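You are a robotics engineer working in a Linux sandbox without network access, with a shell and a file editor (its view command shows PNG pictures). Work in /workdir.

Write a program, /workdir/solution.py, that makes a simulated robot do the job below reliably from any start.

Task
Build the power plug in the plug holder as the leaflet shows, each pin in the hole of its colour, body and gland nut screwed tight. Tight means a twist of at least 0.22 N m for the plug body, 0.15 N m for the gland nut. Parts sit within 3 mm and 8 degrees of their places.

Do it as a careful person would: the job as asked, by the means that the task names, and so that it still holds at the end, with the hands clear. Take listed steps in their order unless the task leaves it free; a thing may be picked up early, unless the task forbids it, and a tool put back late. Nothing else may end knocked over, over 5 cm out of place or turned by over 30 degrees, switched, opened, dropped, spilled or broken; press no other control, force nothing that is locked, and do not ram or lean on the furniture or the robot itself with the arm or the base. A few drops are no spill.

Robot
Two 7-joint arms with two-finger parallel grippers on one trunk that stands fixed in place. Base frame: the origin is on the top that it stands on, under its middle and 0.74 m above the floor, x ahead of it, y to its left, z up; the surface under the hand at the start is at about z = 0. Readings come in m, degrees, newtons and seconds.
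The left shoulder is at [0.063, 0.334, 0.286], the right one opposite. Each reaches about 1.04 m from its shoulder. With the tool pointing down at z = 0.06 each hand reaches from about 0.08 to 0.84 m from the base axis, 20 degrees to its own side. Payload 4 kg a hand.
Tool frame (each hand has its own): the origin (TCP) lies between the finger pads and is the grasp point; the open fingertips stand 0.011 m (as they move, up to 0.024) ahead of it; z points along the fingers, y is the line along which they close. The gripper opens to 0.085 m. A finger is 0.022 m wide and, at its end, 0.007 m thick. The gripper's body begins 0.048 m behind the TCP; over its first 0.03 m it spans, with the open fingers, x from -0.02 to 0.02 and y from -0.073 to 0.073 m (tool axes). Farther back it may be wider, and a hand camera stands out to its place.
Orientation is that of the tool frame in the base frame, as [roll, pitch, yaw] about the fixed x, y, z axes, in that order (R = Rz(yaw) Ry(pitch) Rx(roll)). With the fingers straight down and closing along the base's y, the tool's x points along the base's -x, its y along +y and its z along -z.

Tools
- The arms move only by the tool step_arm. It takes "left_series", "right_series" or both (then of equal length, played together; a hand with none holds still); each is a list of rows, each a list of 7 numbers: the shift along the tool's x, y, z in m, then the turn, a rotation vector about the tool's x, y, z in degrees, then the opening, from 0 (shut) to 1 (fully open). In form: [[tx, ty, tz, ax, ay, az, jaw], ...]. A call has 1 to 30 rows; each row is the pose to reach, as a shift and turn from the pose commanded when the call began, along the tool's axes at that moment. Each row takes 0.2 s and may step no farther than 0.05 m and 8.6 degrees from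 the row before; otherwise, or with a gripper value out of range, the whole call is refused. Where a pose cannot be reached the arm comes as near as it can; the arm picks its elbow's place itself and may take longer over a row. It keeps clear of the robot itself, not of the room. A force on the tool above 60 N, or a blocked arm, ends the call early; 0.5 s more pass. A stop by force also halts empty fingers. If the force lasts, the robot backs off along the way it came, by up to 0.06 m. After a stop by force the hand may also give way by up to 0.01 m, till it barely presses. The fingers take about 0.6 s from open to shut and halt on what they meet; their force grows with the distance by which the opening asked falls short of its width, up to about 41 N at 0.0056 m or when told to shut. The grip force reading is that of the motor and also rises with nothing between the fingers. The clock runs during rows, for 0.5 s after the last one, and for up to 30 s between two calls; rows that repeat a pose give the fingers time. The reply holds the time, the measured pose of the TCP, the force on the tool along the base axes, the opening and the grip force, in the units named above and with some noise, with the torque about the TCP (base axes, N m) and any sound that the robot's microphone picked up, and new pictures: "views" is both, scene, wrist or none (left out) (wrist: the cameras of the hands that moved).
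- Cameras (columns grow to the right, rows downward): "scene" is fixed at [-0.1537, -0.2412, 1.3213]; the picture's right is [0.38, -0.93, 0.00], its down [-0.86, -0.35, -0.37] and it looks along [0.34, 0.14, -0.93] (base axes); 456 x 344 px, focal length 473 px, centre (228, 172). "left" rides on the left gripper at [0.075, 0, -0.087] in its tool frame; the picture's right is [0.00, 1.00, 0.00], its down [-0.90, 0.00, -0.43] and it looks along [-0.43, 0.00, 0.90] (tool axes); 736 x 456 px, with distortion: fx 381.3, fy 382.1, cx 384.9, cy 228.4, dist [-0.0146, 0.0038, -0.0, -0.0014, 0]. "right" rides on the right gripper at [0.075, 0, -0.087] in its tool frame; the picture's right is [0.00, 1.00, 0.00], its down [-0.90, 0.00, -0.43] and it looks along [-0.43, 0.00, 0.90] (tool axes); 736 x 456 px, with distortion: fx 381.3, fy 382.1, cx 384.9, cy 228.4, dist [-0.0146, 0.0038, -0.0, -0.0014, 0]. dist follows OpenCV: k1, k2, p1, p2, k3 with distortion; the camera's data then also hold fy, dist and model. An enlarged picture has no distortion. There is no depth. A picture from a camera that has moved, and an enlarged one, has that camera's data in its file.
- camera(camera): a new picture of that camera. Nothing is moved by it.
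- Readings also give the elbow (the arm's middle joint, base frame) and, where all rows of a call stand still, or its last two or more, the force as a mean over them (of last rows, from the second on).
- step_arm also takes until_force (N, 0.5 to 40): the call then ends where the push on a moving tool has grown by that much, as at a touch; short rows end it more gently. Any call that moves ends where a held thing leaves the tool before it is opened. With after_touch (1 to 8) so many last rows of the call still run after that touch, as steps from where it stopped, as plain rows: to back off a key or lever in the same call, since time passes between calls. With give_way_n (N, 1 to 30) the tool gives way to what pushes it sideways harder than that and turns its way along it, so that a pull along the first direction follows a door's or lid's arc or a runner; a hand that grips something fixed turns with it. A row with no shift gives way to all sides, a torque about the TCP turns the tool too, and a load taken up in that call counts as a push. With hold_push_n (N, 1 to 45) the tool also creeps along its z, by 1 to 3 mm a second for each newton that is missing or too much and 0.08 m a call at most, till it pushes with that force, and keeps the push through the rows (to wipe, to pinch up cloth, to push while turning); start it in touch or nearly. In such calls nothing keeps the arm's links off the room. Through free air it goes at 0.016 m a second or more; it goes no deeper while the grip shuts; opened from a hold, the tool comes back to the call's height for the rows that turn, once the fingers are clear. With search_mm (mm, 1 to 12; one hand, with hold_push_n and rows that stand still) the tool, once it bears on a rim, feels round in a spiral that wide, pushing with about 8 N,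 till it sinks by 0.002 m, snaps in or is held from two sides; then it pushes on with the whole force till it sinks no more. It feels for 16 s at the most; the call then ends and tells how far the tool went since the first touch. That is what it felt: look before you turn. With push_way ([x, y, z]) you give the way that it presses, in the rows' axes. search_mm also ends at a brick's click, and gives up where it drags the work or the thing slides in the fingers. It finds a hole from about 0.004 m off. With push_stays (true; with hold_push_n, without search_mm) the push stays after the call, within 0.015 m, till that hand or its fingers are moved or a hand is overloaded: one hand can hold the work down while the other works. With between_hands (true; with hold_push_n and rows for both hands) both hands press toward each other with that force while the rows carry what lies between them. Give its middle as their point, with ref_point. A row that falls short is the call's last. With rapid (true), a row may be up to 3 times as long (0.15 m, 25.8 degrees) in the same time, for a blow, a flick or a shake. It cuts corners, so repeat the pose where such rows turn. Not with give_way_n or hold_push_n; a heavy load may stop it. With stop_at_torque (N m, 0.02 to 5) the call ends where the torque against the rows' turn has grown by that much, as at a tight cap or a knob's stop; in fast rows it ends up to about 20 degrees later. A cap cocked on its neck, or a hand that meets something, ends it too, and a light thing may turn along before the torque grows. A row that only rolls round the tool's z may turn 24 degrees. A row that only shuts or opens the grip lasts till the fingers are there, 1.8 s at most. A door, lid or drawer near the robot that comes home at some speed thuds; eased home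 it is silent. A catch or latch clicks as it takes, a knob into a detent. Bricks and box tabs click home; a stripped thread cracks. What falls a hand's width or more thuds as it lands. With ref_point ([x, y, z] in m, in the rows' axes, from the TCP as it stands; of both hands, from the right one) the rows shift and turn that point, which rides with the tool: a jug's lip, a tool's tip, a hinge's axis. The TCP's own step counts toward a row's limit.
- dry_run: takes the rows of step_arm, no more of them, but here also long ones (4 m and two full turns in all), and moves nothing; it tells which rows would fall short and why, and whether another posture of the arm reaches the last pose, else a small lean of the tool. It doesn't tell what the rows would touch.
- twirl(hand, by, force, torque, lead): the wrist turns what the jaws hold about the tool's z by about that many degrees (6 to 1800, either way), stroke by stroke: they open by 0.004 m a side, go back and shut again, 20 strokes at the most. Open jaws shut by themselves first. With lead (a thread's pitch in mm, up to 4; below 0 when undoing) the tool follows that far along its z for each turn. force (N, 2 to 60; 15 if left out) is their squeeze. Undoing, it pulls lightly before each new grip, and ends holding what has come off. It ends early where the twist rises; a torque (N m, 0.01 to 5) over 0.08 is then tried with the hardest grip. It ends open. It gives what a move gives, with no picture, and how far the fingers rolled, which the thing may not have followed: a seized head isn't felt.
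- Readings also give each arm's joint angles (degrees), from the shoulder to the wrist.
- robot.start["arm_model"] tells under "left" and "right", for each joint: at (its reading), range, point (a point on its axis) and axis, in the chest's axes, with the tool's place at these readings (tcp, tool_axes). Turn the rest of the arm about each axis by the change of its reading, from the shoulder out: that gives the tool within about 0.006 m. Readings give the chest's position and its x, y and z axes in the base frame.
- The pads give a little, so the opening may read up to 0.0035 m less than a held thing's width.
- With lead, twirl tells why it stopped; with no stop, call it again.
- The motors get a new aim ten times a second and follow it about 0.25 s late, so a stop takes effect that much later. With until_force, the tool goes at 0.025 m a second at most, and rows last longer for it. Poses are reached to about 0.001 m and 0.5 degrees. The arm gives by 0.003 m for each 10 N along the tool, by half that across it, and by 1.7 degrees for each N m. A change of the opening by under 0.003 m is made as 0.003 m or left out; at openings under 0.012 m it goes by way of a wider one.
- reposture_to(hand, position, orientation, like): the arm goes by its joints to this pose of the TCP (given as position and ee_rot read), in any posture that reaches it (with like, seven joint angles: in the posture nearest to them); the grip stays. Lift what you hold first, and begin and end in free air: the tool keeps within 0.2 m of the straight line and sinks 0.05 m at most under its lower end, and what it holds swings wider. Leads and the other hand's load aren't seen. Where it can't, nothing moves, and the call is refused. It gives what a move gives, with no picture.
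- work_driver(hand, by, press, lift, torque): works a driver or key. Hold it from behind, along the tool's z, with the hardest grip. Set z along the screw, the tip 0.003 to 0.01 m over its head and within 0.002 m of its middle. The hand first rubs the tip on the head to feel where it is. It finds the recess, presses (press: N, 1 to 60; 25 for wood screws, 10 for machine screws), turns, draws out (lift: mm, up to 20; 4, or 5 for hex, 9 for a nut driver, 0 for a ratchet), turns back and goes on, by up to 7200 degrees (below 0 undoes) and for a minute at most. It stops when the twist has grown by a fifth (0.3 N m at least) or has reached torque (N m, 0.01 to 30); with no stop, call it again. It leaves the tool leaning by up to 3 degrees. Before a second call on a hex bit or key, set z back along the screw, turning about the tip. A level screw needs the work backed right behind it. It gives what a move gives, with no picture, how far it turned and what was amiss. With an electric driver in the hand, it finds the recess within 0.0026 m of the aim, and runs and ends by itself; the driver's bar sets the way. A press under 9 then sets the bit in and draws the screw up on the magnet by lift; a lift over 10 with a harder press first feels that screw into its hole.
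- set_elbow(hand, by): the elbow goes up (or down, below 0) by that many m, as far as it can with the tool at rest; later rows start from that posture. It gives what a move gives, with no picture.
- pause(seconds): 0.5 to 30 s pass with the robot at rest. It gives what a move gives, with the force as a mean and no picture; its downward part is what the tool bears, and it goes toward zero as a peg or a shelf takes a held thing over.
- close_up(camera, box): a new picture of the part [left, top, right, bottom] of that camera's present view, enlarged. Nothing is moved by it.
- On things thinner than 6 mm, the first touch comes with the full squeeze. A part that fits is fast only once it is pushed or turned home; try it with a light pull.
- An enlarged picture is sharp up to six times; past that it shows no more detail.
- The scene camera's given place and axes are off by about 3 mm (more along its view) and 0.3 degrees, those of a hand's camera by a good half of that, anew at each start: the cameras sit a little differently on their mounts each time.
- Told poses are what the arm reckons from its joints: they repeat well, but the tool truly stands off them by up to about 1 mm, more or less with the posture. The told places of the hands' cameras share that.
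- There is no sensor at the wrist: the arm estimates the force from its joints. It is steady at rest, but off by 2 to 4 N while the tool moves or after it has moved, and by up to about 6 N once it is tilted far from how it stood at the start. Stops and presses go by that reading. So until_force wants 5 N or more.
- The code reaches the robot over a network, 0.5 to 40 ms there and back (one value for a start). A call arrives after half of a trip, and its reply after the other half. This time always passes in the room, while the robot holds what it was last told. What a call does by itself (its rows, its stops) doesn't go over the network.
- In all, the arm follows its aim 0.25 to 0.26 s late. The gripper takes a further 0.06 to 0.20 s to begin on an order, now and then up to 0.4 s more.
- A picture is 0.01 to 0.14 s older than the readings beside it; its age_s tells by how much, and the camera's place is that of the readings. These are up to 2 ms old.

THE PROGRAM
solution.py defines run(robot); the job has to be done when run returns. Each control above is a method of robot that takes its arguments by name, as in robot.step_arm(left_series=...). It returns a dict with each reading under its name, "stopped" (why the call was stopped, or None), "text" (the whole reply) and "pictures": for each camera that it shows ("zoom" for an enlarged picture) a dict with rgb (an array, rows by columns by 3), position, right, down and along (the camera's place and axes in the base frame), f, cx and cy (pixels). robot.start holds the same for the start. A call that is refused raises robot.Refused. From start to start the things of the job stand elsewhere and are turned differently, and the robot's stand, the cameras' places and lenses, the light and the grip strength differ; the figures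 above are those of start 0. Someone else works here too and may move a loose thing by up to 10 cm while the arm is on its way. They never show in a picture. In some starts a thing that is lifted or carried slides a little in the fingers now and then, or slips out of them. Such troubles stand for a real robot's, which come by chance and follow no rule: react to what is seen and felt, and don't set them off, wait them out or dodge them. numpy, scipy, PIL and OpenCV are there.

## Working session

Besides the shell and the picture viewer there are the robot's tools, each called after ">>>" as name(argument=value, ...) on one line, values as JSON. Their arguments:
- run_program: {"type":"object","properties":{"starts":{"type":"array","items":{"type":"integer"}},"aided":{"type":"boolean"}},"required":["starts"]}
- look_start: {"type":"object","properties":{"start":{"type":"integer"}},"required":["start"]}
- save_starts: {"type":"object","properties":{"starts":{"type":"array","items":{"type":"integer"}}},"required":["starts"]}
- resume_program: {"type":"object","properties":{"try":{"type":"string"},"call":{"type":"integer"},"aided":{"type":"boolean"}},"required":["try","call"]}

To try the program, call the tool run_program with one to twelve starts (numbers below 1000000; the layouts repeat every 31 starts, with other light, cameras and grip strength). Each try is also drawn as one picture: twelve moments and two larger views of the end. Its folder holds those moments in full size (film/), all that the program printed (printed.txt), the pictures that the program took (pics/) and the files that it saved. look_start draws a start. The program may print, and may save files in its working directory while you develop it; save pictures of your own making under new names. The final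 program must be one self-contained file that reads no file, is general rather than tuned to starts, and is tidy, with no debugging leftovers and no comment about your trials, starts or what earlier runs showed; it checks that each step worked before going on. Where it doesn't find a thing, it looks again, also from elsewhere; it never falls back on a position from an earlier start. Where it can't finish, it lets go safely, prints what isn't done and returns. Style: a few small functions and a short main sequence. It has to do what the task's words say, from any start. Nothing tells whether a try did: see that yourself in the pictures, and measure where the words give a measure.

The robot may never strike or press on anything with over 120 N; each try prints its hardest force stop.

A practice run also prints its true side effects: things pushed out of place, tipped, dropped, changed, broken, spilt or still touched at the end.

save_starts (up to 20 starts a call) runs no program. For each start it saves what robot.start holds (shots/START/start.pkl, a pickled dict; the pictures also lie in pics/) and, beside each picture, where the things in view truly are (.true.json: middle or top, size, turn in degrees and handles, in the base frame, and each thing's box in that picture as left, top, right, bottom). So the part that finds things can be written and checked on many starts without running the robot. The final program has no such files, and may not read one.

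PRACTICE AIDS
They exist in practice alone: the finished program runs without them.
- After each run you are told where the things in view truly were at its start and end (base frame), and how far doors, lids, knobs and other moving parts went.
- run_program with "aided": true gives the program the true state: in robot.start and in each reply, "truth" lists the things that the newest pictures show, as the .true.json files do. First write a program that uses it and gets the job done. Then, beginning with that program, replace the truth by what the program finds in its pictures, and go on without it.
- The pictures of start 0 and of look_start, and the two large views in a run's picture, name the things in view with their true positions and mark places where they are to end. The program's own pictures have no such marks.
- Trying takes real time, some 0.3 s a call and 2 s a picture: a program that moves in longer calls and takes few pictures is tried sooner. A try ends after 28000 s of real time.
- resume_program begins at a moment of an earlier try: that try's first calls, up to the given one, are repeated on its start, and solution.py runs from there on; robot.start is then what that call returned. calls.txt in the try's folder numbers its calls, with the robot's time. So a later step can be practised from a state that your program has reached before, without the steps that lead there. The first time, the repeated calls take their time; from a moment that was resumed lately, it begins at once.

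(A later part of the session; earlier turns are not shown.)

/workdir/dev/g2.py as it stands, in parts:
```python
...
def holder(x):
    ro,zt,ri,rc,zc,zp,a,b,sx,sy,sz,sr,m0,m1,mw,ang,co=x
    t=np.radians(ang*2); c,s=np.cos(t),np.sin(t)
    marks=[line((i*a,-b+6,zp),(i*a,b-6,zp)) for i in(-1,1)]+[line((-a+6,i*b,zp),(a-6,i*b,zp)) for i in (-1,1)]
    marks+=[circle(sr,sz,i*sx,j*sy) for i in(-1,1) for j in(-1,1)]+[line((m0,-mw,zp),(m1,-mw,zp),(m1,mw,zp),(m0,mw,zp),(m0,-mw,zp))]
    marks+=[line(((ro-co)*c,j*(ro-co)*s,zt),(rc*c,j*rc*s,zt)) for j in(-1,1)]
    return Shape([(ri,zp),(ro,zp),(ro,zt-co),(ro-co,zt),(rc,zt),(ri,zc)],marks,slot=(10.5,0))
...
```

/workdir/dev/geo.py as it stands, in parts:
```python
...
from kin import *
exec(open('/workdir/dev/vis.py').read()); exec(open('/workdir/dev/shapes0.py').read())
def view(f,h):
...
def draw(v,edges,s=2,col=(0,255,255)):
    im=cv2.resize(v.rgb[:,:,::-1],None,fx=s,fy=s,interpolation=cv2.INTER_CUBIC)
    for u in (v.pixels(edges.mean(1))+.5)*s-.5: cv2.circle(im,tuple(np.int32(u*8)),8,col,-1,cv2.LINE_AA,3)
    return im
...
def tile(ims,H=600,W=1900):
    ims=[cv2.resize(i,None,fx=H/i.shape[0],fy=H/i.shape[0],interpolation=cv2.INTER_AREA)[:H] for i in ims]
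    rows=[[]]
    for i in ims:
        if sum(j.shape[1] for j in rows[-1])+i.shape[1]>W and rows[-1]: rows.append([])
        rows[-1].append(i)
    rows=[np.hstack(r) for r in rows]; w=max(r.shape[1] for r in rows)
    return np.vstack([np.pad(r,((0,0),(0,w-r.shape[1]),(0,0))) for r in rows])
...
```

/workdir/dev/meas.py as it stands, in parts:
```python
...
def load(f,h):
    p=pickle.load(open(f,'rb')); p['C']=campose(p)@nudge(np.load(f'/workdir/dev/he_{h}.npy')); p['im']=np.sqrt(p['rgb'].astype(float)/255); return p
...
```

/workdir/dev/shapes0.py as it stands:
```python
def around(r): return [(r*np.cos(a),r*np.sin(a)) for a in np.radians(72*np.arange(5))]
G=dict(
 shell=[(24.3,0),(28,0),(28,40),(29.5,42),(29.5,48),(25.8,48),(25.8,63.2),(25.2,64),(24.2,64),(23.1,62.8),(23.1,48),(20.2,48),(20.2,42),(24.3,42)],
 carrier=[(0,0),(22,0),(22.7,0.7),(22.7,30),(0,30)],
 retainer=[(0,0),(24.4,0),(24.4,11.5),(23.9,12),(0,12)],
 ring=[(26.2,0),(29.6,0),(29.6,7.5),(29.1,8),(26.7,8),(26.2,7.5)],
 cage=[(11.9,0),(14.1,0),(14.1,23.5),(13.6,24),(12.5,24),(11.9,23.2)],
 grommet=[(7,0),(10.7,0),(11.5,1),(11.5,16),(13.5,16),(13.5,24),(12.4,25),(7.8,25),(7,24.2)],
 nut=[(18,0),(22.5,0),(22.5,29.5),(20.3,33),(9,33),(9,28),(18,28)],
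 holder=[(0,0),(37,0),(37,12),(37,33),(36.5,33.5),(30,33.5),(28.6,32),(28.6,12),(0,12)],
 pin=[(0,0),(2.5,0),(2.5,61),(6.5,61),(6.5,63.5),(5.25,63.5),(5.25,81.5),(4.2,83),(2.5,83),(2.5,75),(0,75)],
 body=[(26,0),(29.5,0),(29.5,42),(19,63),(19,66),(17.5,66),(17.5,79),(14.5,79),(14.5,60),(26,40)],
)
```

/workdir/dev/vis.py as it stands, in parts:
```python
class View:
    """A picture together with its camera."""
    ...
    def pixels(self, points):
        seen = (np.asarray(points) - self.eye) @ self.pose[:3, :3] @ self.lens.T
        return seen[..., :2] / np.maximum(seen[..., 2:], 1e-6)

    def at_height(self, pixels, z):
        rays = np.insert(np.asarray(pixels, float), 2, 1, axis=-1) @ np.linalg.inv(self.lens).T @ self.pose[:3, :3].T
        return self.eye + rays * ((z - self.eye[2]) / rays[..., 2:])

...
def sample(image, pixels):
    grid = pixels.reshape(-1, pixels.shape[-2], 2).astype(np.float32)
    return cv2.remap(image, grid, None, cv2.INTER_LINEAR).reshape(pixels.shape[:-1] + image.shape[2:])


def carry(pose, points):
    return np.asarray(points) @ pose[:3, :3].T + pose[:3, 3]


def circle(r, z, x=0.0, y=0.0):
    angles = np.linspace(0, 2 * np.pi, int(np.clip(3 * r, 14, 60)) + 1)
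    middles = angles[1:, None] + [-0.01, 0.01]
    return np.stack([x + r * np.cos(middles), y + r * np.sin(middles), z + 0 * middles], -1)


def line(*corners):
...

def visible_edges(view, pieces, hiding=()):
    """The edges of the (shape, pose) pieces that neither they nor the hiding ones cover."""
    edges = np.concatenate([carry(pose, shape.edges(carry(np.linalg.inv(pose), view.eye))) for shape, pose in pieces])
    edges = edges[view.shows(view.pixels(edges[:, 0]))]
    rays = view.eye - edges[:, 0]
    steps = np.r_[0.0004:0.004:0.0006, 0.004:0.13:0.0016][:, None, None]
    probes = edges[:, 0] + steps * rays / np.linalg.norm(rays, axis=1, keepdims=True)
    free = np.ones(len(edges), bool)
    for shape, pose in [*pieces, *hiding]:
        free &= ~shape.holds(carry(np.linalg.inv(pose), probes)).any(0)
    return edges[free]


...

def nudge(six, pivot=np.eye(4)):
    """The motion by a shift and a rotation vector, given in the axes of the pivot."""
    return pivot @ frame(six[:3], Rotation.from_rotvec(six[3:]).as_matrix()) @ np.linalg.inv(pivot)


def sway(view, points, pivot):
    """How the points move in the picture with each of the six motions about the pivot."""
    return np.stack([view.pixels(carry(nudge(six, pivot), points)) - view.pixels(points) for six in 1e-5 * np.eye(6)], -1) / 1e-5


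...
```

View /workdir/dev/a.png

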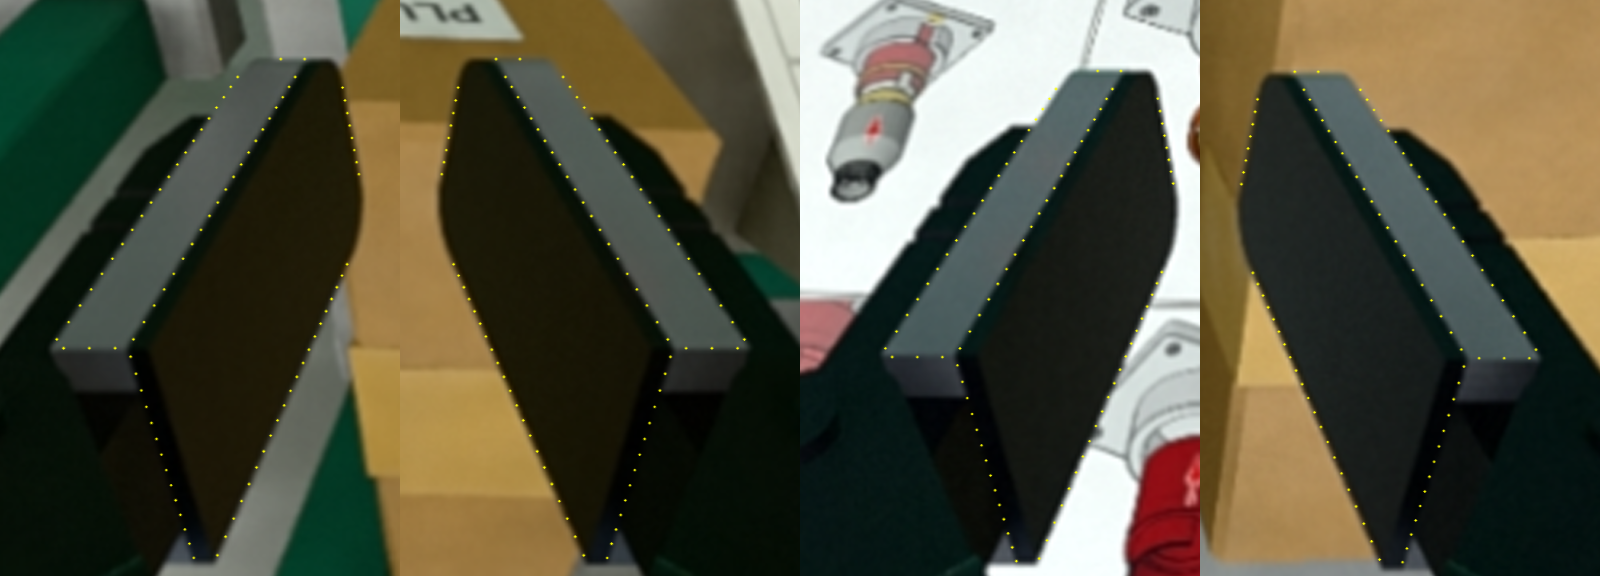

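```bash
cd /workdir; cat > dev/g5.py <<'E'
from geo import *
ims=[]
for s in (13,1,10,21,5,0,15,20):
    d=pickle.load(open(f'shots/{s}/start.pkl','rb')); v=View(d['pictures']['scene']); v.rgb=np.uint8(255*(v.rgb/255)**0.6)
    E=np.concatenate([circle(48,0),circle(48,45),line((0,0,0),(0,0,300)),line((55,-22,80),(55,22,80),(-100,22,80),(-100,-22,80),(55,-22,80)),line((-40,0,80),(-200,0,800))])/1000
    im=draw(v,E,4); u=(v.pixels([0,0,.1])*4).astype(int); im=np.pad(im,((400,400),(400,400),(0,0)))
    ims.append(im[u[1]+400-300:u[1]+400+300,u[0]+400-300:u[0]+400+300])
cv2.imwrite('dev/a.png',tile(ims,440,1800))
E
python3 dev/g5.py
```

```text
(no output)
```

View /workdir/dev/a.png

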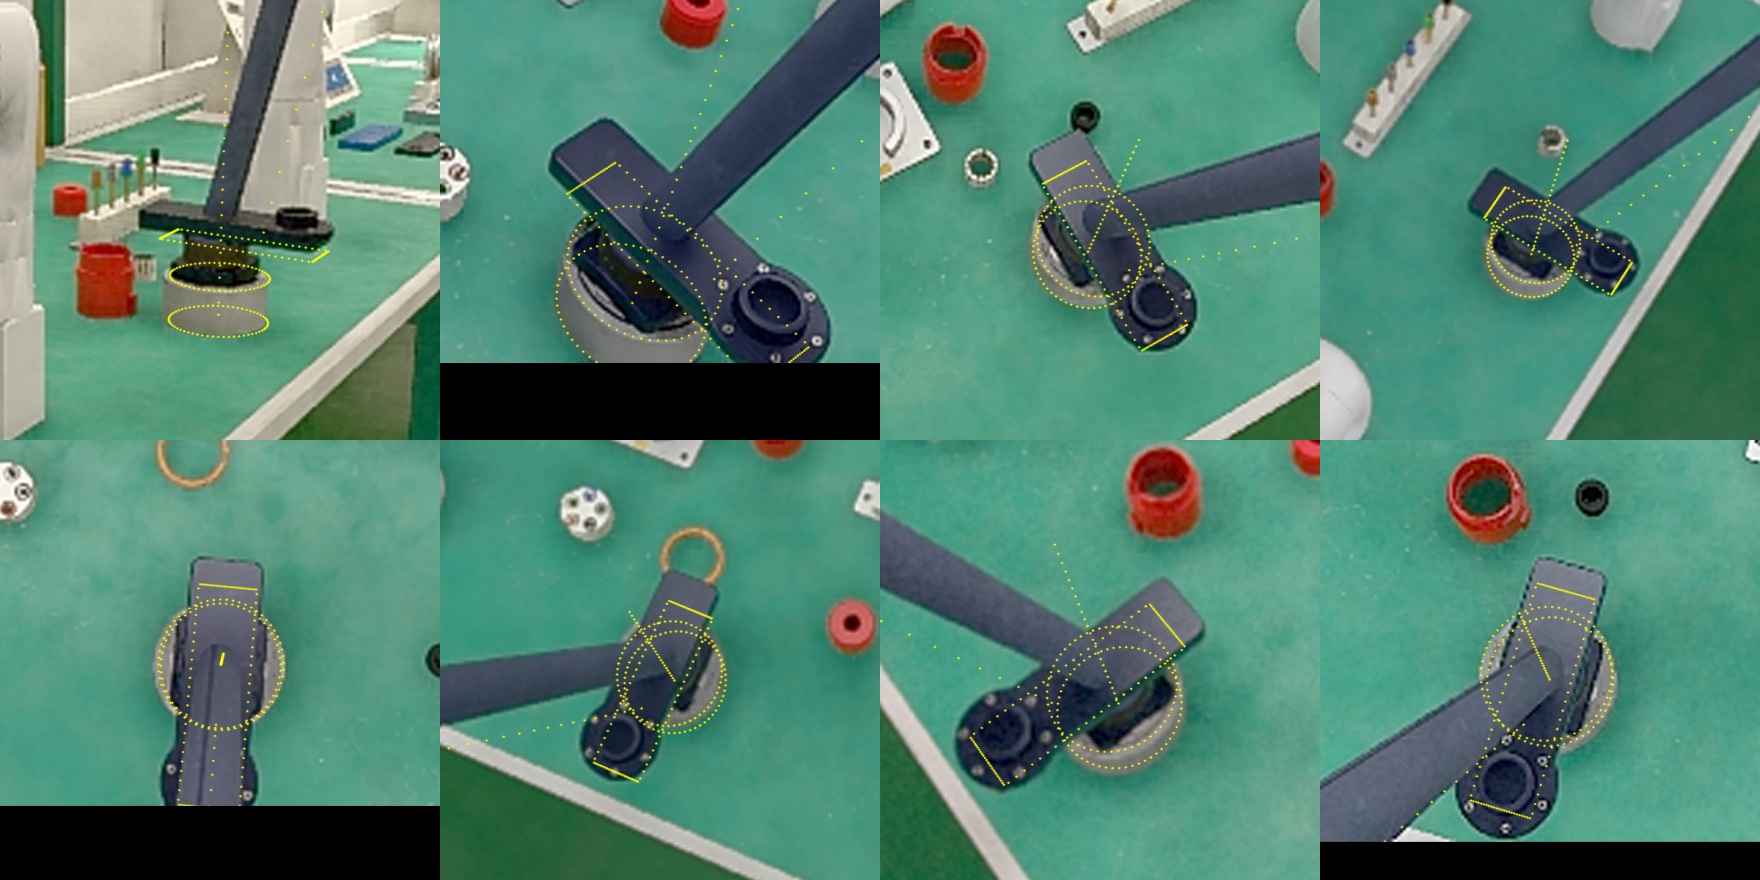

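```bash
mkdir -p /workdir/src; cd /workdir/src; cat > 1_geometry.py <<'E'
"""Builds the power plug in its holder.

Every part is a turned shape of known outline. The hand cameras find the parts by colour and silhouette, and
measure them by fitting their edges. Each part is measured again in the fingers, together with the plug below it,
just before it goes in, and once more after it was let go.
"""
import itertools
from dataclasses import dataclass, field

import cv2
import numpy as np
from scipy.optimize import linear_sum_assignment
from scipy.spatial.transform import Rotation

inv = np.linalg.inv


class Trouble(Exception):
    """A step did not work out."""


# ---------------------------------------------------------------- poses

def frame(position=(0, 0, 0), rotation=np.eye(3)):
    pose = np.eye(4)
    pose[:3, :3], pose[:3, 3] = rotation, position
    return pose


def turn(axes, degrees):
    return frame(rotation=Rotation.from_euler(axes, degrees, degrees=True).as_matrix())


def lift(z):
    return frame((0, 0, z))


def pointing(yaw, lean):
    """Fingers down with the camera towards -x, leant about the closing line, then turned about the vertical."""
    return turn("yz", [180 - lean, yaw])


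def carry(pose, points):
    return np.asarray(points) @ pose[:3, :3].T + pose[:3, 3]


def nudge(six, pivot=np.eye(4)):
    """The motion by a shift and a rotation vector, both in the axes of the pivot."""
    return pivot @ frame(six[:3], Rotation.from_rotvec(six[3:]).as_matrix()) @ inv(pivot)


def rotvec(pose):
    return Rotation.from_matrix(pose[..., :3, :3]).as_rotvec(degrees=True)


def tilt(pose):
    return np.degrees(np.arccos(np.clip(pose[2, 2], -1, 1)))


def heading(pose):
    return np.degrees(np.arctan2(pose[1, 0] - pose[0, 1], pose[0, 0] + pose[1, 1]))


def wrap(angle, period=360):
    return (angle + period / 2) % period - period / 2


E
cat > 2_shapes.py <<'E'
# ---------------------------------------------------------------- the parts' shapes (mm, z up, keys towards +x)

def circle(r, z, x=0.0, y=0.0):
    """A circle as short pieces of edge."""
    angles = np.linspace(0, 2 * np.pi, int(np.clip(3 * r, 14, 60)), endpoint=False)[:, None] + [-0.01, 0.01]
    return np.stack([x + r * np.cos(angles), y + r * np.sin(angles), z + 0 * angles], -1)


def line(*corners):
    """A chain of lines as short pieces of edge."""
    pieces = []
    for a, b in itertools.pairwise(np.array(corners, float)):
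        length = np.linalg.norm(b - a)
        count = int(np.clip(length / 1.2, 2, 24))
        pieces.append(a + (b - a) * ((np.arange(count)[:, None] + 0.5) / count + np.array([-0.1, 0.1]) / length)[..., None])
    return np.concatenate(pieces)


def mirrored(*corners):
    return np.concatenate([line(*corners), line(*corners) * [1, -1, 1]])


class Shape:
    """A turned shape.

    outline: its section as (radius, height); corners given as lists show no rim.
    blocks: what it takes up, as (half length, half width, rounding, bottom, top).
    marks: further edges.  slot: half width and bottom of a cut through the wall."""

    def __init__(self, outline, blocks, marks=(), slot=(0, 0)):
        self.outline, self.blocks, self.slot = np.array(outline, float), np.array(blocks) / 1000, slot
        self.radius, self.height = self.blocks[:, 2].max(), self.blocks[:, 4].max()
        section = cv2.fillPoly(np.zeros((1000, 700), np.uint8), [np.int32(10 * self.outline + [0, 50])], 1)
        self.section = cv2.erode(section, np.ones((5, 5)))
        rims = [circle(*corner) for corner in outline if isinstance(corner, tuple)]
        self.fixed = np.concatenate([*(rim[~self.in_slot(rim[:, 0])] for rim in rims), *marks])
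        rounds = circle(7, 0)[:, 0] / 7
        self.hull = np.concatenate([r * rounds + np.sign(rounds) * [a, b, 0] + [0, 0, z]
                                    for a, b, r, *ends in self.blocks for z in ends])

    def in_slot(self, mm):
        return (mm[..., 0] > 0) & (np.abs(mm[..., 1]) < self.slot[0]) & (mm[..., 2] > self.slot[1])

    def holds(self, points):
        mm = 1000 * points
        row = np.clip(10 * mm[..., 2] + 50.5, 0, 999).astype(int)
        column = np.clip(10 * np.hypot(mm[..., 0], mm[..., 1]) + 0.5, 0, 699).astype(int)
        return (self.section[row, column] > 0) & ~self.in_slot(mm)

    def edges(self, eye):
        """Its rims and marks, and its flanks as they show from the eye, in m."""
        pieces = [self.fixed]
        away, bearing = 1000 * np.hypot(eye[0], eye[1]) + 1e-6, np.arctan2(eye[1], eye[0])
        for (r0, z0), (r1, z1) in itertools.pairwise(self.outline):
            cosine = (r0 + (r1 - r0) / (z1 - z0) * (1000 * eye[2] - z0)) / away if z1 - z0 > 2 else 1
            for angle in bearing + np.arccos(cosine) * np.array([-1, 1]) if abs(cosine) < 0.9 else ():
                pieces.append(line(*[(r * np.cos(angle), r * np.sin(angle), z) for r, z in ((r0, z0), (r1, z1))]))
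        return np.concatenate(pieces) / 1000


class Fingers:
    """The fingers at an opening, in the tool frame (m)."""
    OPEN = 0.085

    def __init__(self, opening):
        self.half = opening / 2
        self.tip = np.sqrt(0.0565 ** 2 - (self.half - 0.0058) ** 2) - 0.0323

    def holds(self, points):
        x, y, back = np.abs(points[..., 0]), np.abs(points[..., 1]) - self.half, self.tip - points[..., 2]
        pad = (x < 0.0115) & (y > 0) & (y < np.where(back > 0.005, 0.014, 0.0075)) & (back > -0.0005)
        return pad | ((x < 0.02) & (back > 0.04) & (np.abs(points[..., 1]) > 0.004))

    def edges(self, eye):
        """The edges of the pads when fully open, as the hand's own camera sees them."""
        return np.concatenate([mirrored((11, 49.1, 5), (11, 49.1, -26.8), (11, 43.94, -26.8)),
                               mirrored((11, 43.94, 5), (11, 43.94, -26.8), (-11, 43.94, -26.8)),
                               mirrored((-11, 42.66, -26.8), (-11, 42.66, 5)),
                               mirrored((-6, 42.66, 10.6), (6, 42.66, 10.6)),
                               mirrored((10, 43.7, 8.5), (10, 48.1, 8.5))]) / 1000

    def balls(self):
        """Balls (x, y, z, radius) that cover the hand, with a margin."""
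        half, tip = self.half, self.tip
        side = [(x, half + y, tip - back, 0.0015) for x in (-0.0105, 0, 0.0105)
                for y, back in ((0.0005, 0.0015), (0.0065, 0.0015), (0.012, 0.008))]
        side += [(x, half + 0.007, tip - back, 0.008) for x in (-0.005, 0.005) for back in (0.016, 0.03)]
        side += [(0, half + 0.018, tip - 0.05, 0.023), (0, 0.6 * half + 0.032, -0.055, 0.022),
                 (0, 0.056, -0.075, 0.023), (0.05, 0.026, -0.146, 0.034)]
        middle = [(0, 0, -0.088, 0.042), (0, 0, -0.122, 0.048), (0.08, 0, -0.097, 0.027), (0.052, 0, -0.11, 0.02)]
        return np.array(side + [(x, -y, z, r) for x, y, z, r in side] + middle)


class Bare:
    """Only the edges of a shape: it hides nothing."""

    def __init__(self, shape):
        self.edges = shape.edges

    def holds(self, points):
        return np.zeros(points.shape[:-1], bool)


HOLES = [(15.15 * np.cos(a), 15.15 * np.sin(a)) for a in np.radians(72 * np.arange(5))]
PIN_PITCH = 0.038

HOLDER = Shape([[29.85, 10], [38.2, 10], (38.2, 35), (30.9, 35), (29.85, 30.6), (29.85, 10)],
               [(44, 50, 6, 0, 10), (0, 0, 38.2, 0, 35)],
               [mirrored((44, 56, 10), (-44, 56, 10)), mirrored((50, 50, 10), (50, 0, 10)),
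                mirrored((-50, 50, 10), (-50, 0, 10)), mirrored((36.9, 9.8, 35), (29.9, 7.9, 35)),
                mirrored((38.3, 0, 10), (38.3, 6.9, 10), (48.25, 6.9, 10), (48.25, 0, 10)),
                *(circle(4, 11.8, x, y) for x in (-40, 40) for y in (-46, 46))], slot=(10.5, 0))
RACK = Shape([[0, 0], [0, 0]], [(20, 113, 0, 0, 6), (15, 95, 0, 0, 32), (0, 76, 5, 0, 89)], [line((0, 0, 0), (1, 0, 0))])
SHELL = Shape([(24.9, 0), (28.8, 0), [28.8, 39], [29.55, 40.5], (29.55, 47), (25.7, 47), (25.7, 63.3), (25, 64), (23.8, 64),
               (23.1, 63.2), (23.1, 44), (20, 44), [20, 41], [24.9, 41]],
              [(0, 0, 29.5, 0, 47), (0, 0, 25.7, 0, 64)],
              [mirrored((24.9, 6.5, 47), (24.9, 6.5, 63.3), (22.4, 6.2, 63.9), (22.2, 6.2, 47))], slot=(7, 47.5))
CARRIER = Shape([[0, 0], [21.4, 0], (22.55, 1.2), (22.55, 30), [0, 30]], [(0, 0, 22.5, 0, 30)],
                [*(circle(7.08, 30, *hole) for hole in HOLES), circle(5.55, 30, *HOLES[0]),
                 *(circle(4.53, 30, *hole) for hole in HOLES[1:]), mirrored((22, 5.35, 30), (24.8, 5.35, 30), (24.8, 0, 30))])
PIN = Shape([[0, 0], [1.5, 0], (2.6, 2), [2.6, 61], (6.5, 61), (6.5, 63.5), (5.3, 63.5), (5.3, 81.5), (4.1, 83), (2.5, 83),
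             [2.5, 75], [0, 75]], [(0, 0, 3, 0, 61), (0, 0, 6.5, 61, 64), (0, 0, 5.3, 64, 83)])
RETAINER = Shape([[0, 0], (24.25, 0.2), (24.25, 11.6), [0, 11.6]], [(0, 0, 24.2, 0, 12)],
                 [circle(5.95, 11.4, *hole) for hole in HOLES])
RING = Shape([(26.1, 0.2), (29.45, 0.2), (29.45, 7.6), (26.1, 7.6)], [(0, 0, 29.5, 0, 8)])
BODY = Shape([(26.8, 0), (29.4, 0), (29.4, 42), (18.7, 62.5), [18.7, 64.5], [17.2, 64.5], (17.2, 78.8), (14.6, 78.8), [14.6, 60],
              [26.8, 40]], [(0, 0, 29.5, 0, 42), (0, 0, 24.5, 0, 52), (0, 0, 19.5, 0, 63), (0, 0, 17.3, 0, 79)])
CAGE = Shape([(11.85, 0), (14.1, 0), (14.1, 23.4), [13.4, 24], (12.9, 24), (11.85, 23)], [(0, 0, 14.1, 0, 24)])
GROMMET = Shape([[7, 0], [10.7, 0], (11.35, 0.7), [11.35, 16], (13.45, 16), (13.45, 24.3), [12.4, 25], [7.8, 25], (7.05, 24.2)],
                [(0, 0, 11.4, 0, 16), (0, 0, 13.5, 16, 25)])
NUT = Shape([[18, 0], (22.5, 0), (22.5, 28.4), (20.1, 33), (8.92, 33), (8.92, 28.5), [18, 28.5]], [(0, 0, 22.5, 0, 33)])


E
python3 - <<'E'
s=open('/workdir/dev/vis.py').read()
a=s[:s.index('def carry(')]; b=s[s.index('def visible_edges'):]
b=b[:b.index('def nudge(')]+b[b.index('def sway('):]
open('/workdir/src/3_vision.py','w').write('# ---------------------------------------------------------------- measuring by edges\n\n'+(a+b).replace('np.linalg.inv','inv')+'\n\n')
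E
cd /workdir; cat > dev/g6.py <<'E'
from geo import *
C='runs/008_start0/'
for j in (1,0.7,0.53,0.33,0.12,0):
    p=pickle.load(open(C+f'tip_{j}.pkl','rb')); v=View(p,nudge(np.array([-.05,-.39,.56,0,0,0])/1e3)); T=p['other']; w=p['opening']
    z=np.arange(0,0.035,0.00005); out=[]
    for s in(-1,1):
        X=carry(T,np.stack([0*z+.008,0*z+s*(w/2+.0035),z],1)); g=sample(v.rgb.astype(np.float32),v.pixels(X)[None])[0]
        ch=g[:,1]-g[:,0]; d=np.linalg.norm(np.gradient(cv2.GaussianBlur(g,(1,0),3),axis=0),axis=1); out.append(round(z[d.argmax()]*1e3,1))
    print(w,out,round(1e3*(np.sqrt(0.0565**2-(w/2-0.0058)**2)-0.0323),1))
E
python3 dev/g6.py
```

```text
0.0851 [np.float64(24.4), np.float64(21.6)] 10.6
0.0592 [np.float64(24.4), np.float64(21.7)] 18.9
0.0451 [np.float64(24.4), np.float64(21.7)] 21.7
0.0284 [np.float64(22.5), np.float64(22.5)] 23.6
0.0103 [np.float64(23.1), np.float64(23.0)] 24.2
0.0 [np.float64(22.8), np.float64(22.8)] 23.9
```

```bash
cd /workdir && ls -la . src dev runs && cat src/1_geometry.py src/2_shapes.py
```

```text
.:
total 40
drwxr-xr-x  8 agent agent 4096 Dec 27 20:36 .
drwxr-xr-x 22 root  root  4096 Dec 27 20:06 ..
drwxr-xr-x  2 agent agent 4096 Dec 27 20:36 dev
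drwxr-xr-x  2 agent agent 4096 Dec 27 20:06 pics
drwxr-xr-x  8 agent agent 4096 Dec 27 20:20 runs
drwxr-xr-x 33 agent agent 4096 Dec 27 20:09 shots
-rw-r--r--  1 agent agent 5979 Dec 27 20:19 solution.py
drwxr-xr-x  2 agent agent 4096 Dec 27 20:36 src
drwxr-xr-x  3 agent agent 4096 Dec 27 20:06 start0

dev:
total 13936
drwxr-xr-x 2 agent agent    4096 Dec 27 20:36 .
drwxr-xr-x 8 agent agent    4096 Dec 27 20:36 ..
-rw-r--r-- 1 agent agent 1769454 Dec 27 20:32 a.png
-rw-r--r-- 1 agent agent 1935066 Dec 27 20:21 b.png
-rw-r--r-- 1 agent agent    1897 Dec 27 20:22 ba.py
-rw-r--r-- 1 agent agent    1072 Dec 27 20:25 g1.py
-rw-r--r-- 1 agent agent    4053 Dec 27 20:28 g2.py
-rw-r--r-- 1 agent agent     641 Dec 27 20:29 g3.py
-rw-r--r-- 1 agent agent    1796 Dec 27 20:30 g4.py
-rw-r--r-- 1 agent agent     575 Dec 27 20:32 g5.py
-rw-r--r-- 1 agent agent     598 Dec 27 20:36 g6.py
-rw-r--r-- 1 agent agent    2473 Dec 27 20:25 geo.py
-rw-r--r-- 1 agent agent     176 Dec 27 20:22 he_left.npy
-rw-r--r-- 1 agent agent     176 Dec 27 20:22 he_right.npy
-rw-r--r-- 1 agent agent    4748 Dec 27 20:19 kin.py
-rw-r--r-- 1 agent agent 2426253 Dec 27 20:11 leaf.png
-rw-r--r-- 1 agent agent    2379 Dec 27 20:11 lib0.py
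-rw-r--r-- 1 agent agent     567 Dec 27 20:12 m.py
-rw-r--r-- 1 agent agent    2763 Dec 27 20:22 meas.py
-rw-r--r-- 1 agent agent     652 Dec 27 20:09 mont.py
-rw-r--r-- 1 agent agent 3050677 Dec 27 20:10 scene_m0.png
-rw-r--r-- 1 agent agent 3145967 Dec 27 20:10 scene_m1.png
-rw-r--r-- 1 agent agent 1836429 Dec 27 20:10 scene_m2.png
-rw-r--r-- 1 agent agent     952 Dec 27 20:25 shapes0.py
-rw-r--r-- 1 agent agent     920 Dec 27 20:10 tab.py
-rw-r--r-- 1 agent agent    9314 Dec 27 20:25 vis.py

runs:
total 32
drwxr-xr-x 8 agent agent 4096 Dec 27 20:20 .
drwxr-xr-x 8 agent agent 4096 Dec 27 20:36 ..
drwxr-xr-x 3 agent agent 4096 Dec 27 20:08 002_start1
drwxr-xr-x 4 agent agent 4096 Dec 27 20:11 004_start0
drwxr-xr-x 4 agent agent 4096 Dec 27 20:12 005_start0
drwxr-xr-x 4 agent agent 4096 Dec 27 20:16 006_start0
drwxr-xr-x 4 agent agent 4096 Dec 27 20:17 007_start0
drwxr-xr-x 4 agent agent 4096 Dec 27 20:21 008_start0

src:
total 28
drwxr-xr-x 2 agent agent 4096 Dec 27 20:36 .
drwxr-xr-x 8 agent agent 4096 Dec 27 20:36 ..
-rw-r--r-- 1 agent agent 1813 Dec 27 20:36 1_geometry.py
-rw-r--r-- 1 agent agent 7738 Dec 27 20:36 2_shapes.py
-rw-r--r-- 1 agent agent 6709 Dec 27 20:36 3_vision.py
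"""Builds the power plug in its holder.

Every part is a turned shape of known outline. The hand cameras find the parts by colour and silhouette, and
measure them by fitting their edges. Each part is measured again in the fingers, together with the plug below it,
just before it goes in, and once more after it was let go.
"""
import itertools
from dataclasses import dataclass, field

import cv2
import numpy as np
from scipy.optimize import linear_sum_assignment
from scipy.spatial.transform import Rotation

inv = np.linalg.inv


class Trouble(Exception):
    """A step did not work out."""


# ---------------------------------------------------------------- poses

def frame(position=(0, 0, 0), rotation=np.eye(3)):
    pose = np.eye(4)
    pose[:3, :3], pose[:3, 3] = rotation, position
    return pose


def turn(axes, degrees):
    return frame(rotation=Rotation.from_euler(axes, degrees, degrees=True).as_matrix())


def lift(z):
    return frame((0, 0, z))


def pointing(yaw, lean):
    """Fingers down with the camera towards -x, leant about the closing line, then turned about the vertical."""
    return turn("yz", [180 - lean, yaw])


def carry(pose, points):
    return np.asarray(points) @ pose[:3, :3].T + pose[:3, 3]


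def nudge(six, pivot=np.eye(4)):
    """The motion by a shift and a rotation vector, both in the axes of the pivot."""
    return pivot @ frame(six[:3], Rotation.from_rotvec(six[3:]).as_matrix()) @ inv(pivot)


def rotvec(pose):
    return Rotation.from_matrix(pose[..., :3, :3]).as_rotvec(degrees=True)


def tilt(pose):
    return np.degrees(np.arccos(np.clip(pose[2, 2], -1, 1)))


def heading(pose):
    return np.degrees(np.arctan2(pose[1, 0] - pose[0, 1], pose[0, 0] + pose[1, 1]))


def wrap(angle, period=360):
    return (angle + period / 2) % period - period / 2


# ---------------------------------------------------------------- the parts' shapes (mm, z up, keys towards +x)

def circle(r, z, x=0.0, y=0.0):
    """A circle as short pieces of edge."""
    angles = np.linspace(0, 2 * np.pi, int(np.clip(3 * r, 14, 60)), endpoint=False)[:, None] + [-0.01, 0.01]
    return np.stack([x + r * np.cos(angles), y + r * np.sin(angles), z + 0 * angles], -1)


def line(*corners):
    """A chain of lines as short pieces of edge."""
    pieces = []
    for a, b in itertools.pairwise(np.array(corners, float)):
        length = np.linalg.norm(b - a)
        count = int(np.clip(length / 1.2, 2, 24))
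        pieces.append(a + (b - a) * ((np.arange(count)[:, None] + 0.5) / count + np.array([-0.1, 0.1]) / length)[..., None])
    return np.concatenate(pieces)


def mirrored(*corners):
    return np.concatenate([line(*corners), line(*corners) * [1, -1, 1]])


class Shape:
    """A turned shape.

    outline: its section as (radius, height); corners given as lists show no rim.
    blocks: what it takes up, as (half length, half width, rounding, bottom, top).
    marks: further edges.  slot: half width and bottom of a cut through the wall."""

    def __init__(self, outline, blocks, marks=(), slot=(0, 0)):
        self.outline, self.blocks, self.slot = np.array(outline, float), np.array(blocks) / 1000, slot
        self.radius, self.height = self.blocks[:, 2].max(), self.blocks[:, 4].max()
        section = cv2.fillPoly(np.zeros((1000, 700), np.uint8), [np.int32(10 * self.outline + [0, 50])], 1)
        self.section = cv2.erode(section, np.ones((5, 5)))
        rims = [circle(*corner) for corner in outline if isinstance(corner, tuple)]
        self.fixed = np.concatenate([*(rim[~self.in_slot(rim[:, 0])] for rim in rims), *marks])
        rounds = circle(7, 0)[:, 0] / 7
        self.hull = np.concatenate([r * rounds + np.sign(rounds) * [a, b, 0] + [0, 0, z]
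                                    for a, b, r, *ends in self.blocks for z in ends])

    def in_slot(self, mm):
        return (mm[..., 0] > 0) & (np.abs(mm[..., 1]) < self.slot[0]) & (mm[..., 2] > self.slot[1])

    def holds(self, points):
        mm = 1000 * points
        row = np.clip(10 * mm[..., 2] + 50.5, 0, 999).astype(int)
        column = np.clip(10 * np.hypot(mm[..., 0], mm[..., 1]) + 0.5, 0, 699).astype(int)
        return (self.section[row, column] > 0) & ~self.in_slot(mm)

    def edges(self, eye):
        """Its rims and marks, and its flanks as they show from the eye, in m."""
        pieces = [self.fixed]
        away, bearing = 1000 * np.hypot(eye[0], eye[1]) + 1e-6, np.arctan2(eye[1], eye[0])
        for (r0, z0), (r1, z1) in itertools.pairwise(self.outline):
            cosine = (r0 + (r1 - r0) / (z1 - z0) * (1000 * eye[2] - z0)) / away if z1 - z0 > 2 else 1
            for angle in bearing + np.arccos(cosine) * np.array([-1, 1]) if abs(cosine) < 0.9 else ():
                pieces.append(line(*[(r * np.cos(angle), r * np.sin(angle), z) for r, z in ((r0, z0), (r1, z1))]))
        return np.concatenate(pieces) / 1000


class Fingers:
    """The fingers at an opening, in the tool frame (m)."""
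    OPEN = 0.085

    def __init__(self, opening):
        self.half = opening / 2
        self.tip = np.sqrt(0.0565 ** 2 - (self.half - 0.0058) ** 2) - 0.0323

    def holds(self, points):
        x, y, back = np.abs(points[..., 0]), np.abs(points[..., 1]) - self.half, self.tip - points[..., 2]
        pad = (x < 0.0115) & (y > 0) & (y < np.where(back > 0.005, 0.014, 0.0075)) & (back > -0.0005)
        return pad | ((x < 0.02) & (back > 0.04) & (np.abs(points[..., 1]) > 0.004))

    def edges(self, eye):
        """The edges of the pads when fully open, as the hand's own camera sees them."""
        return np.concatenate([mirrored((11, 49.1, 5), (11, 49.1, -26.8), (11, 43.94, -26.8)),
                               mirrored((11, 43.94, 5), (11, 43.94, -26.8), (-11, 43.94, -26.8)),
                               mirrored((-11, 42.66, -26.8), (-11, 42.66, 5)),
                               mirrored((-6, 42.66, 10.6), (6, 42.66, 10.6)),
                               mirrored((10, 43.7, 8.5), (10, 48.1, 8.5))]) / 1000

    def balls(self):
        """Balls (x, y, z, radius) that cover the hand, with a margin."""
        half, tip = self.half, self.tip
        side = [(x, half + y, tip - back, 0.0015) for x in (-0.0105, 0, 0.0105)
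                for y, back in ((0.0005, 0.0015), (0.0065, 0.0015), (0.012, 0.008))]
        side += [(x, half + 0.007, tip - back, 0.008) for x in (-0.005, 0.005) for back in (0.016, 0.03)]
        side += [(0, half + 0.018, tip - 0.05, 0.023), (0, 0.6 * half + 0.032, -0.055, 0.022),
                 (0, 0.056, -0.075, 0.023), (0.05, 0.026, -0.146, 0.034)]
        middle = [(0, 0, -0.088, 0.042), (0, 0, -0.122, 0.048), (0.08, 0, -0.097, 0.027), (0.052, 0, -0.11, 0.02)]
        return np.array(side + [(x, -y, z, r) for x, y, z, r in side] + middle)


class Bare:
    """Only the edges of a shape: it hides nothing."""

    def __init__(self, shape):
        self.edges = shape.edges

    def holds(self, points):
        return np.zeros(points.shape[:-1], bool)


HOLES = [(15.15 * np.cos(a), 15.15 * np.sin(a)) for a in np.radians(72 * np.arange(5))]
PIN_PITCH = 0.038

HOLDER = Shape([[29.85, 10], [38.2, 10], (38.2, 35), (30.9, 35), (29.85, 30.6), (29.85, 10)],
               [(44, 50, 6, 0, 10), (0, 0, 38.2, 0, 35)],
               [mirrored((44, 56, 10), (-44, 56, 10)), mirrored((50, 50, 10), (50, 0, 10)),
                mirrored((-50, 50, 10), (-50, 0, 10)), mirrored((36.9, 9.8, 35), (29.9, 7.9, 35)),
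                mirrored((38.3, 0, 10), (38.3, 6.9, 10), (48.25, 6.9, 10), (48.25, 0, 10)),
                *(circle(4, 11.8, x, y) for x in (-40, 40) for y in (-46, 46))], slot=(10.5, 0))
RACK = Shape([[0, 0], [0, 0]], [(20, 113, 0, 0, 6), (15, 95, 0, 0, 32), (0, 76, 5, 0, 89)], [line((0, 0, 0), (1, 0, 0))])
SHELL = Shape([(24.9, 0), (28.8, 0), [28.8, 39], [29.55, 40.5], (29.55, 47), (25.7, 47), (25.7, 63.3), (25, 64), (23.8, 64),
               (23.1, 63.2), (23.1, 44), (20, 44), [20, 41], [24.9, 41]],
              [(0, 0, 29.5, 0, 47), (0, 0, 25.7, 0, 64)],
              [mirrored((24.9, 6.5, 47), (24.9, 6.5, 63.3), (22.4, 6.2, 63.9), (22.2, 6.2, 47))], slot=(7, 47.5))
CARRIER = Shape([[0, 0], [21.4, 0], (22.55, 1.2), (22.55, 30), [0, 30]], [(0, 0, 22.5, 0, 30)],
                [*(circle(7.08, 30, *hole) for hole in HOLES), circle(5.55, 30, *HOLES[0]),
                 *(circle(4.53, 30, *hole) for hole in HOLES[1:]), mirrored((22, 5.35, 30), (24.8, 5.35, 30), (24.8, 0, 30))])
PIN = Shape([[0, 0], [1.5, 0], (2.6, 2), [2.6, 61], (6.5, 61), (6.5, 63.5), (5.3, 63.5), (5.3, 81.5), (4.1, 83), (2.5, 83),
             [2.5, 75], [0, 75]], [(0, 0, 3, 0, 61), (0, 0, 6.5, 61, 64), (0, 0, 5.3, 64, 83)])
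RETAINER = Shape([[0, 0], (24.25, 0.2), (24.25, 11.6), [0, 11.6]], [(0, 0, 24.2, 0, 12)],
                 [circle(5.95, 11.4, *hole) for hole in HOLES])
RING = Shape([(26.1, 0.2), (29.45, 0.2), (29.45, 7.6), (26.1, 7.6)], [(0, 0, 29.5, 0, 8)])
BODY = Shape([(26.8, 0), (29.4, 0), (29.4, 42), (18.7, 62.5), [18.7, 64.5], [17.2, 64.5], (17.2, 78.8), (14.6, 78.8), [14.6, 60],
              [26.8, 40]], [(0, 0, 29.5, 0, 42), (0, 0, 24.5, 0, 52), (0, 0, 19.5, 0, 63), (0, 0, 17.3, 0, 79)])
CAGE = Shape([(11.85, 0), (14.1, 0), (14.1, 23.4), [13.4, 24], (12.9, 24), (11.85, 23)], [(0, 0, 14.1, 0, 24)])
GROMMET = Shape([[7, 0], [10.7, 0], (11.35, 0.7), [11.35, 16], (13.45, 16), (13.45, 24.3), [12.4, 25], [7.8, 25], (7.05, 24.2)],
                [(0, 0, 11.4, 0, 16), (0, 0, 13.5, 16, 25)])
NUT = Shape([[18, 0], (22.5, 0), (22.5, 28.4), (20.1, 33), (8.92, 33), (8.92, 28.5), [18, 28.5]], [(0, 0, 22.5, 0, 33)])
```

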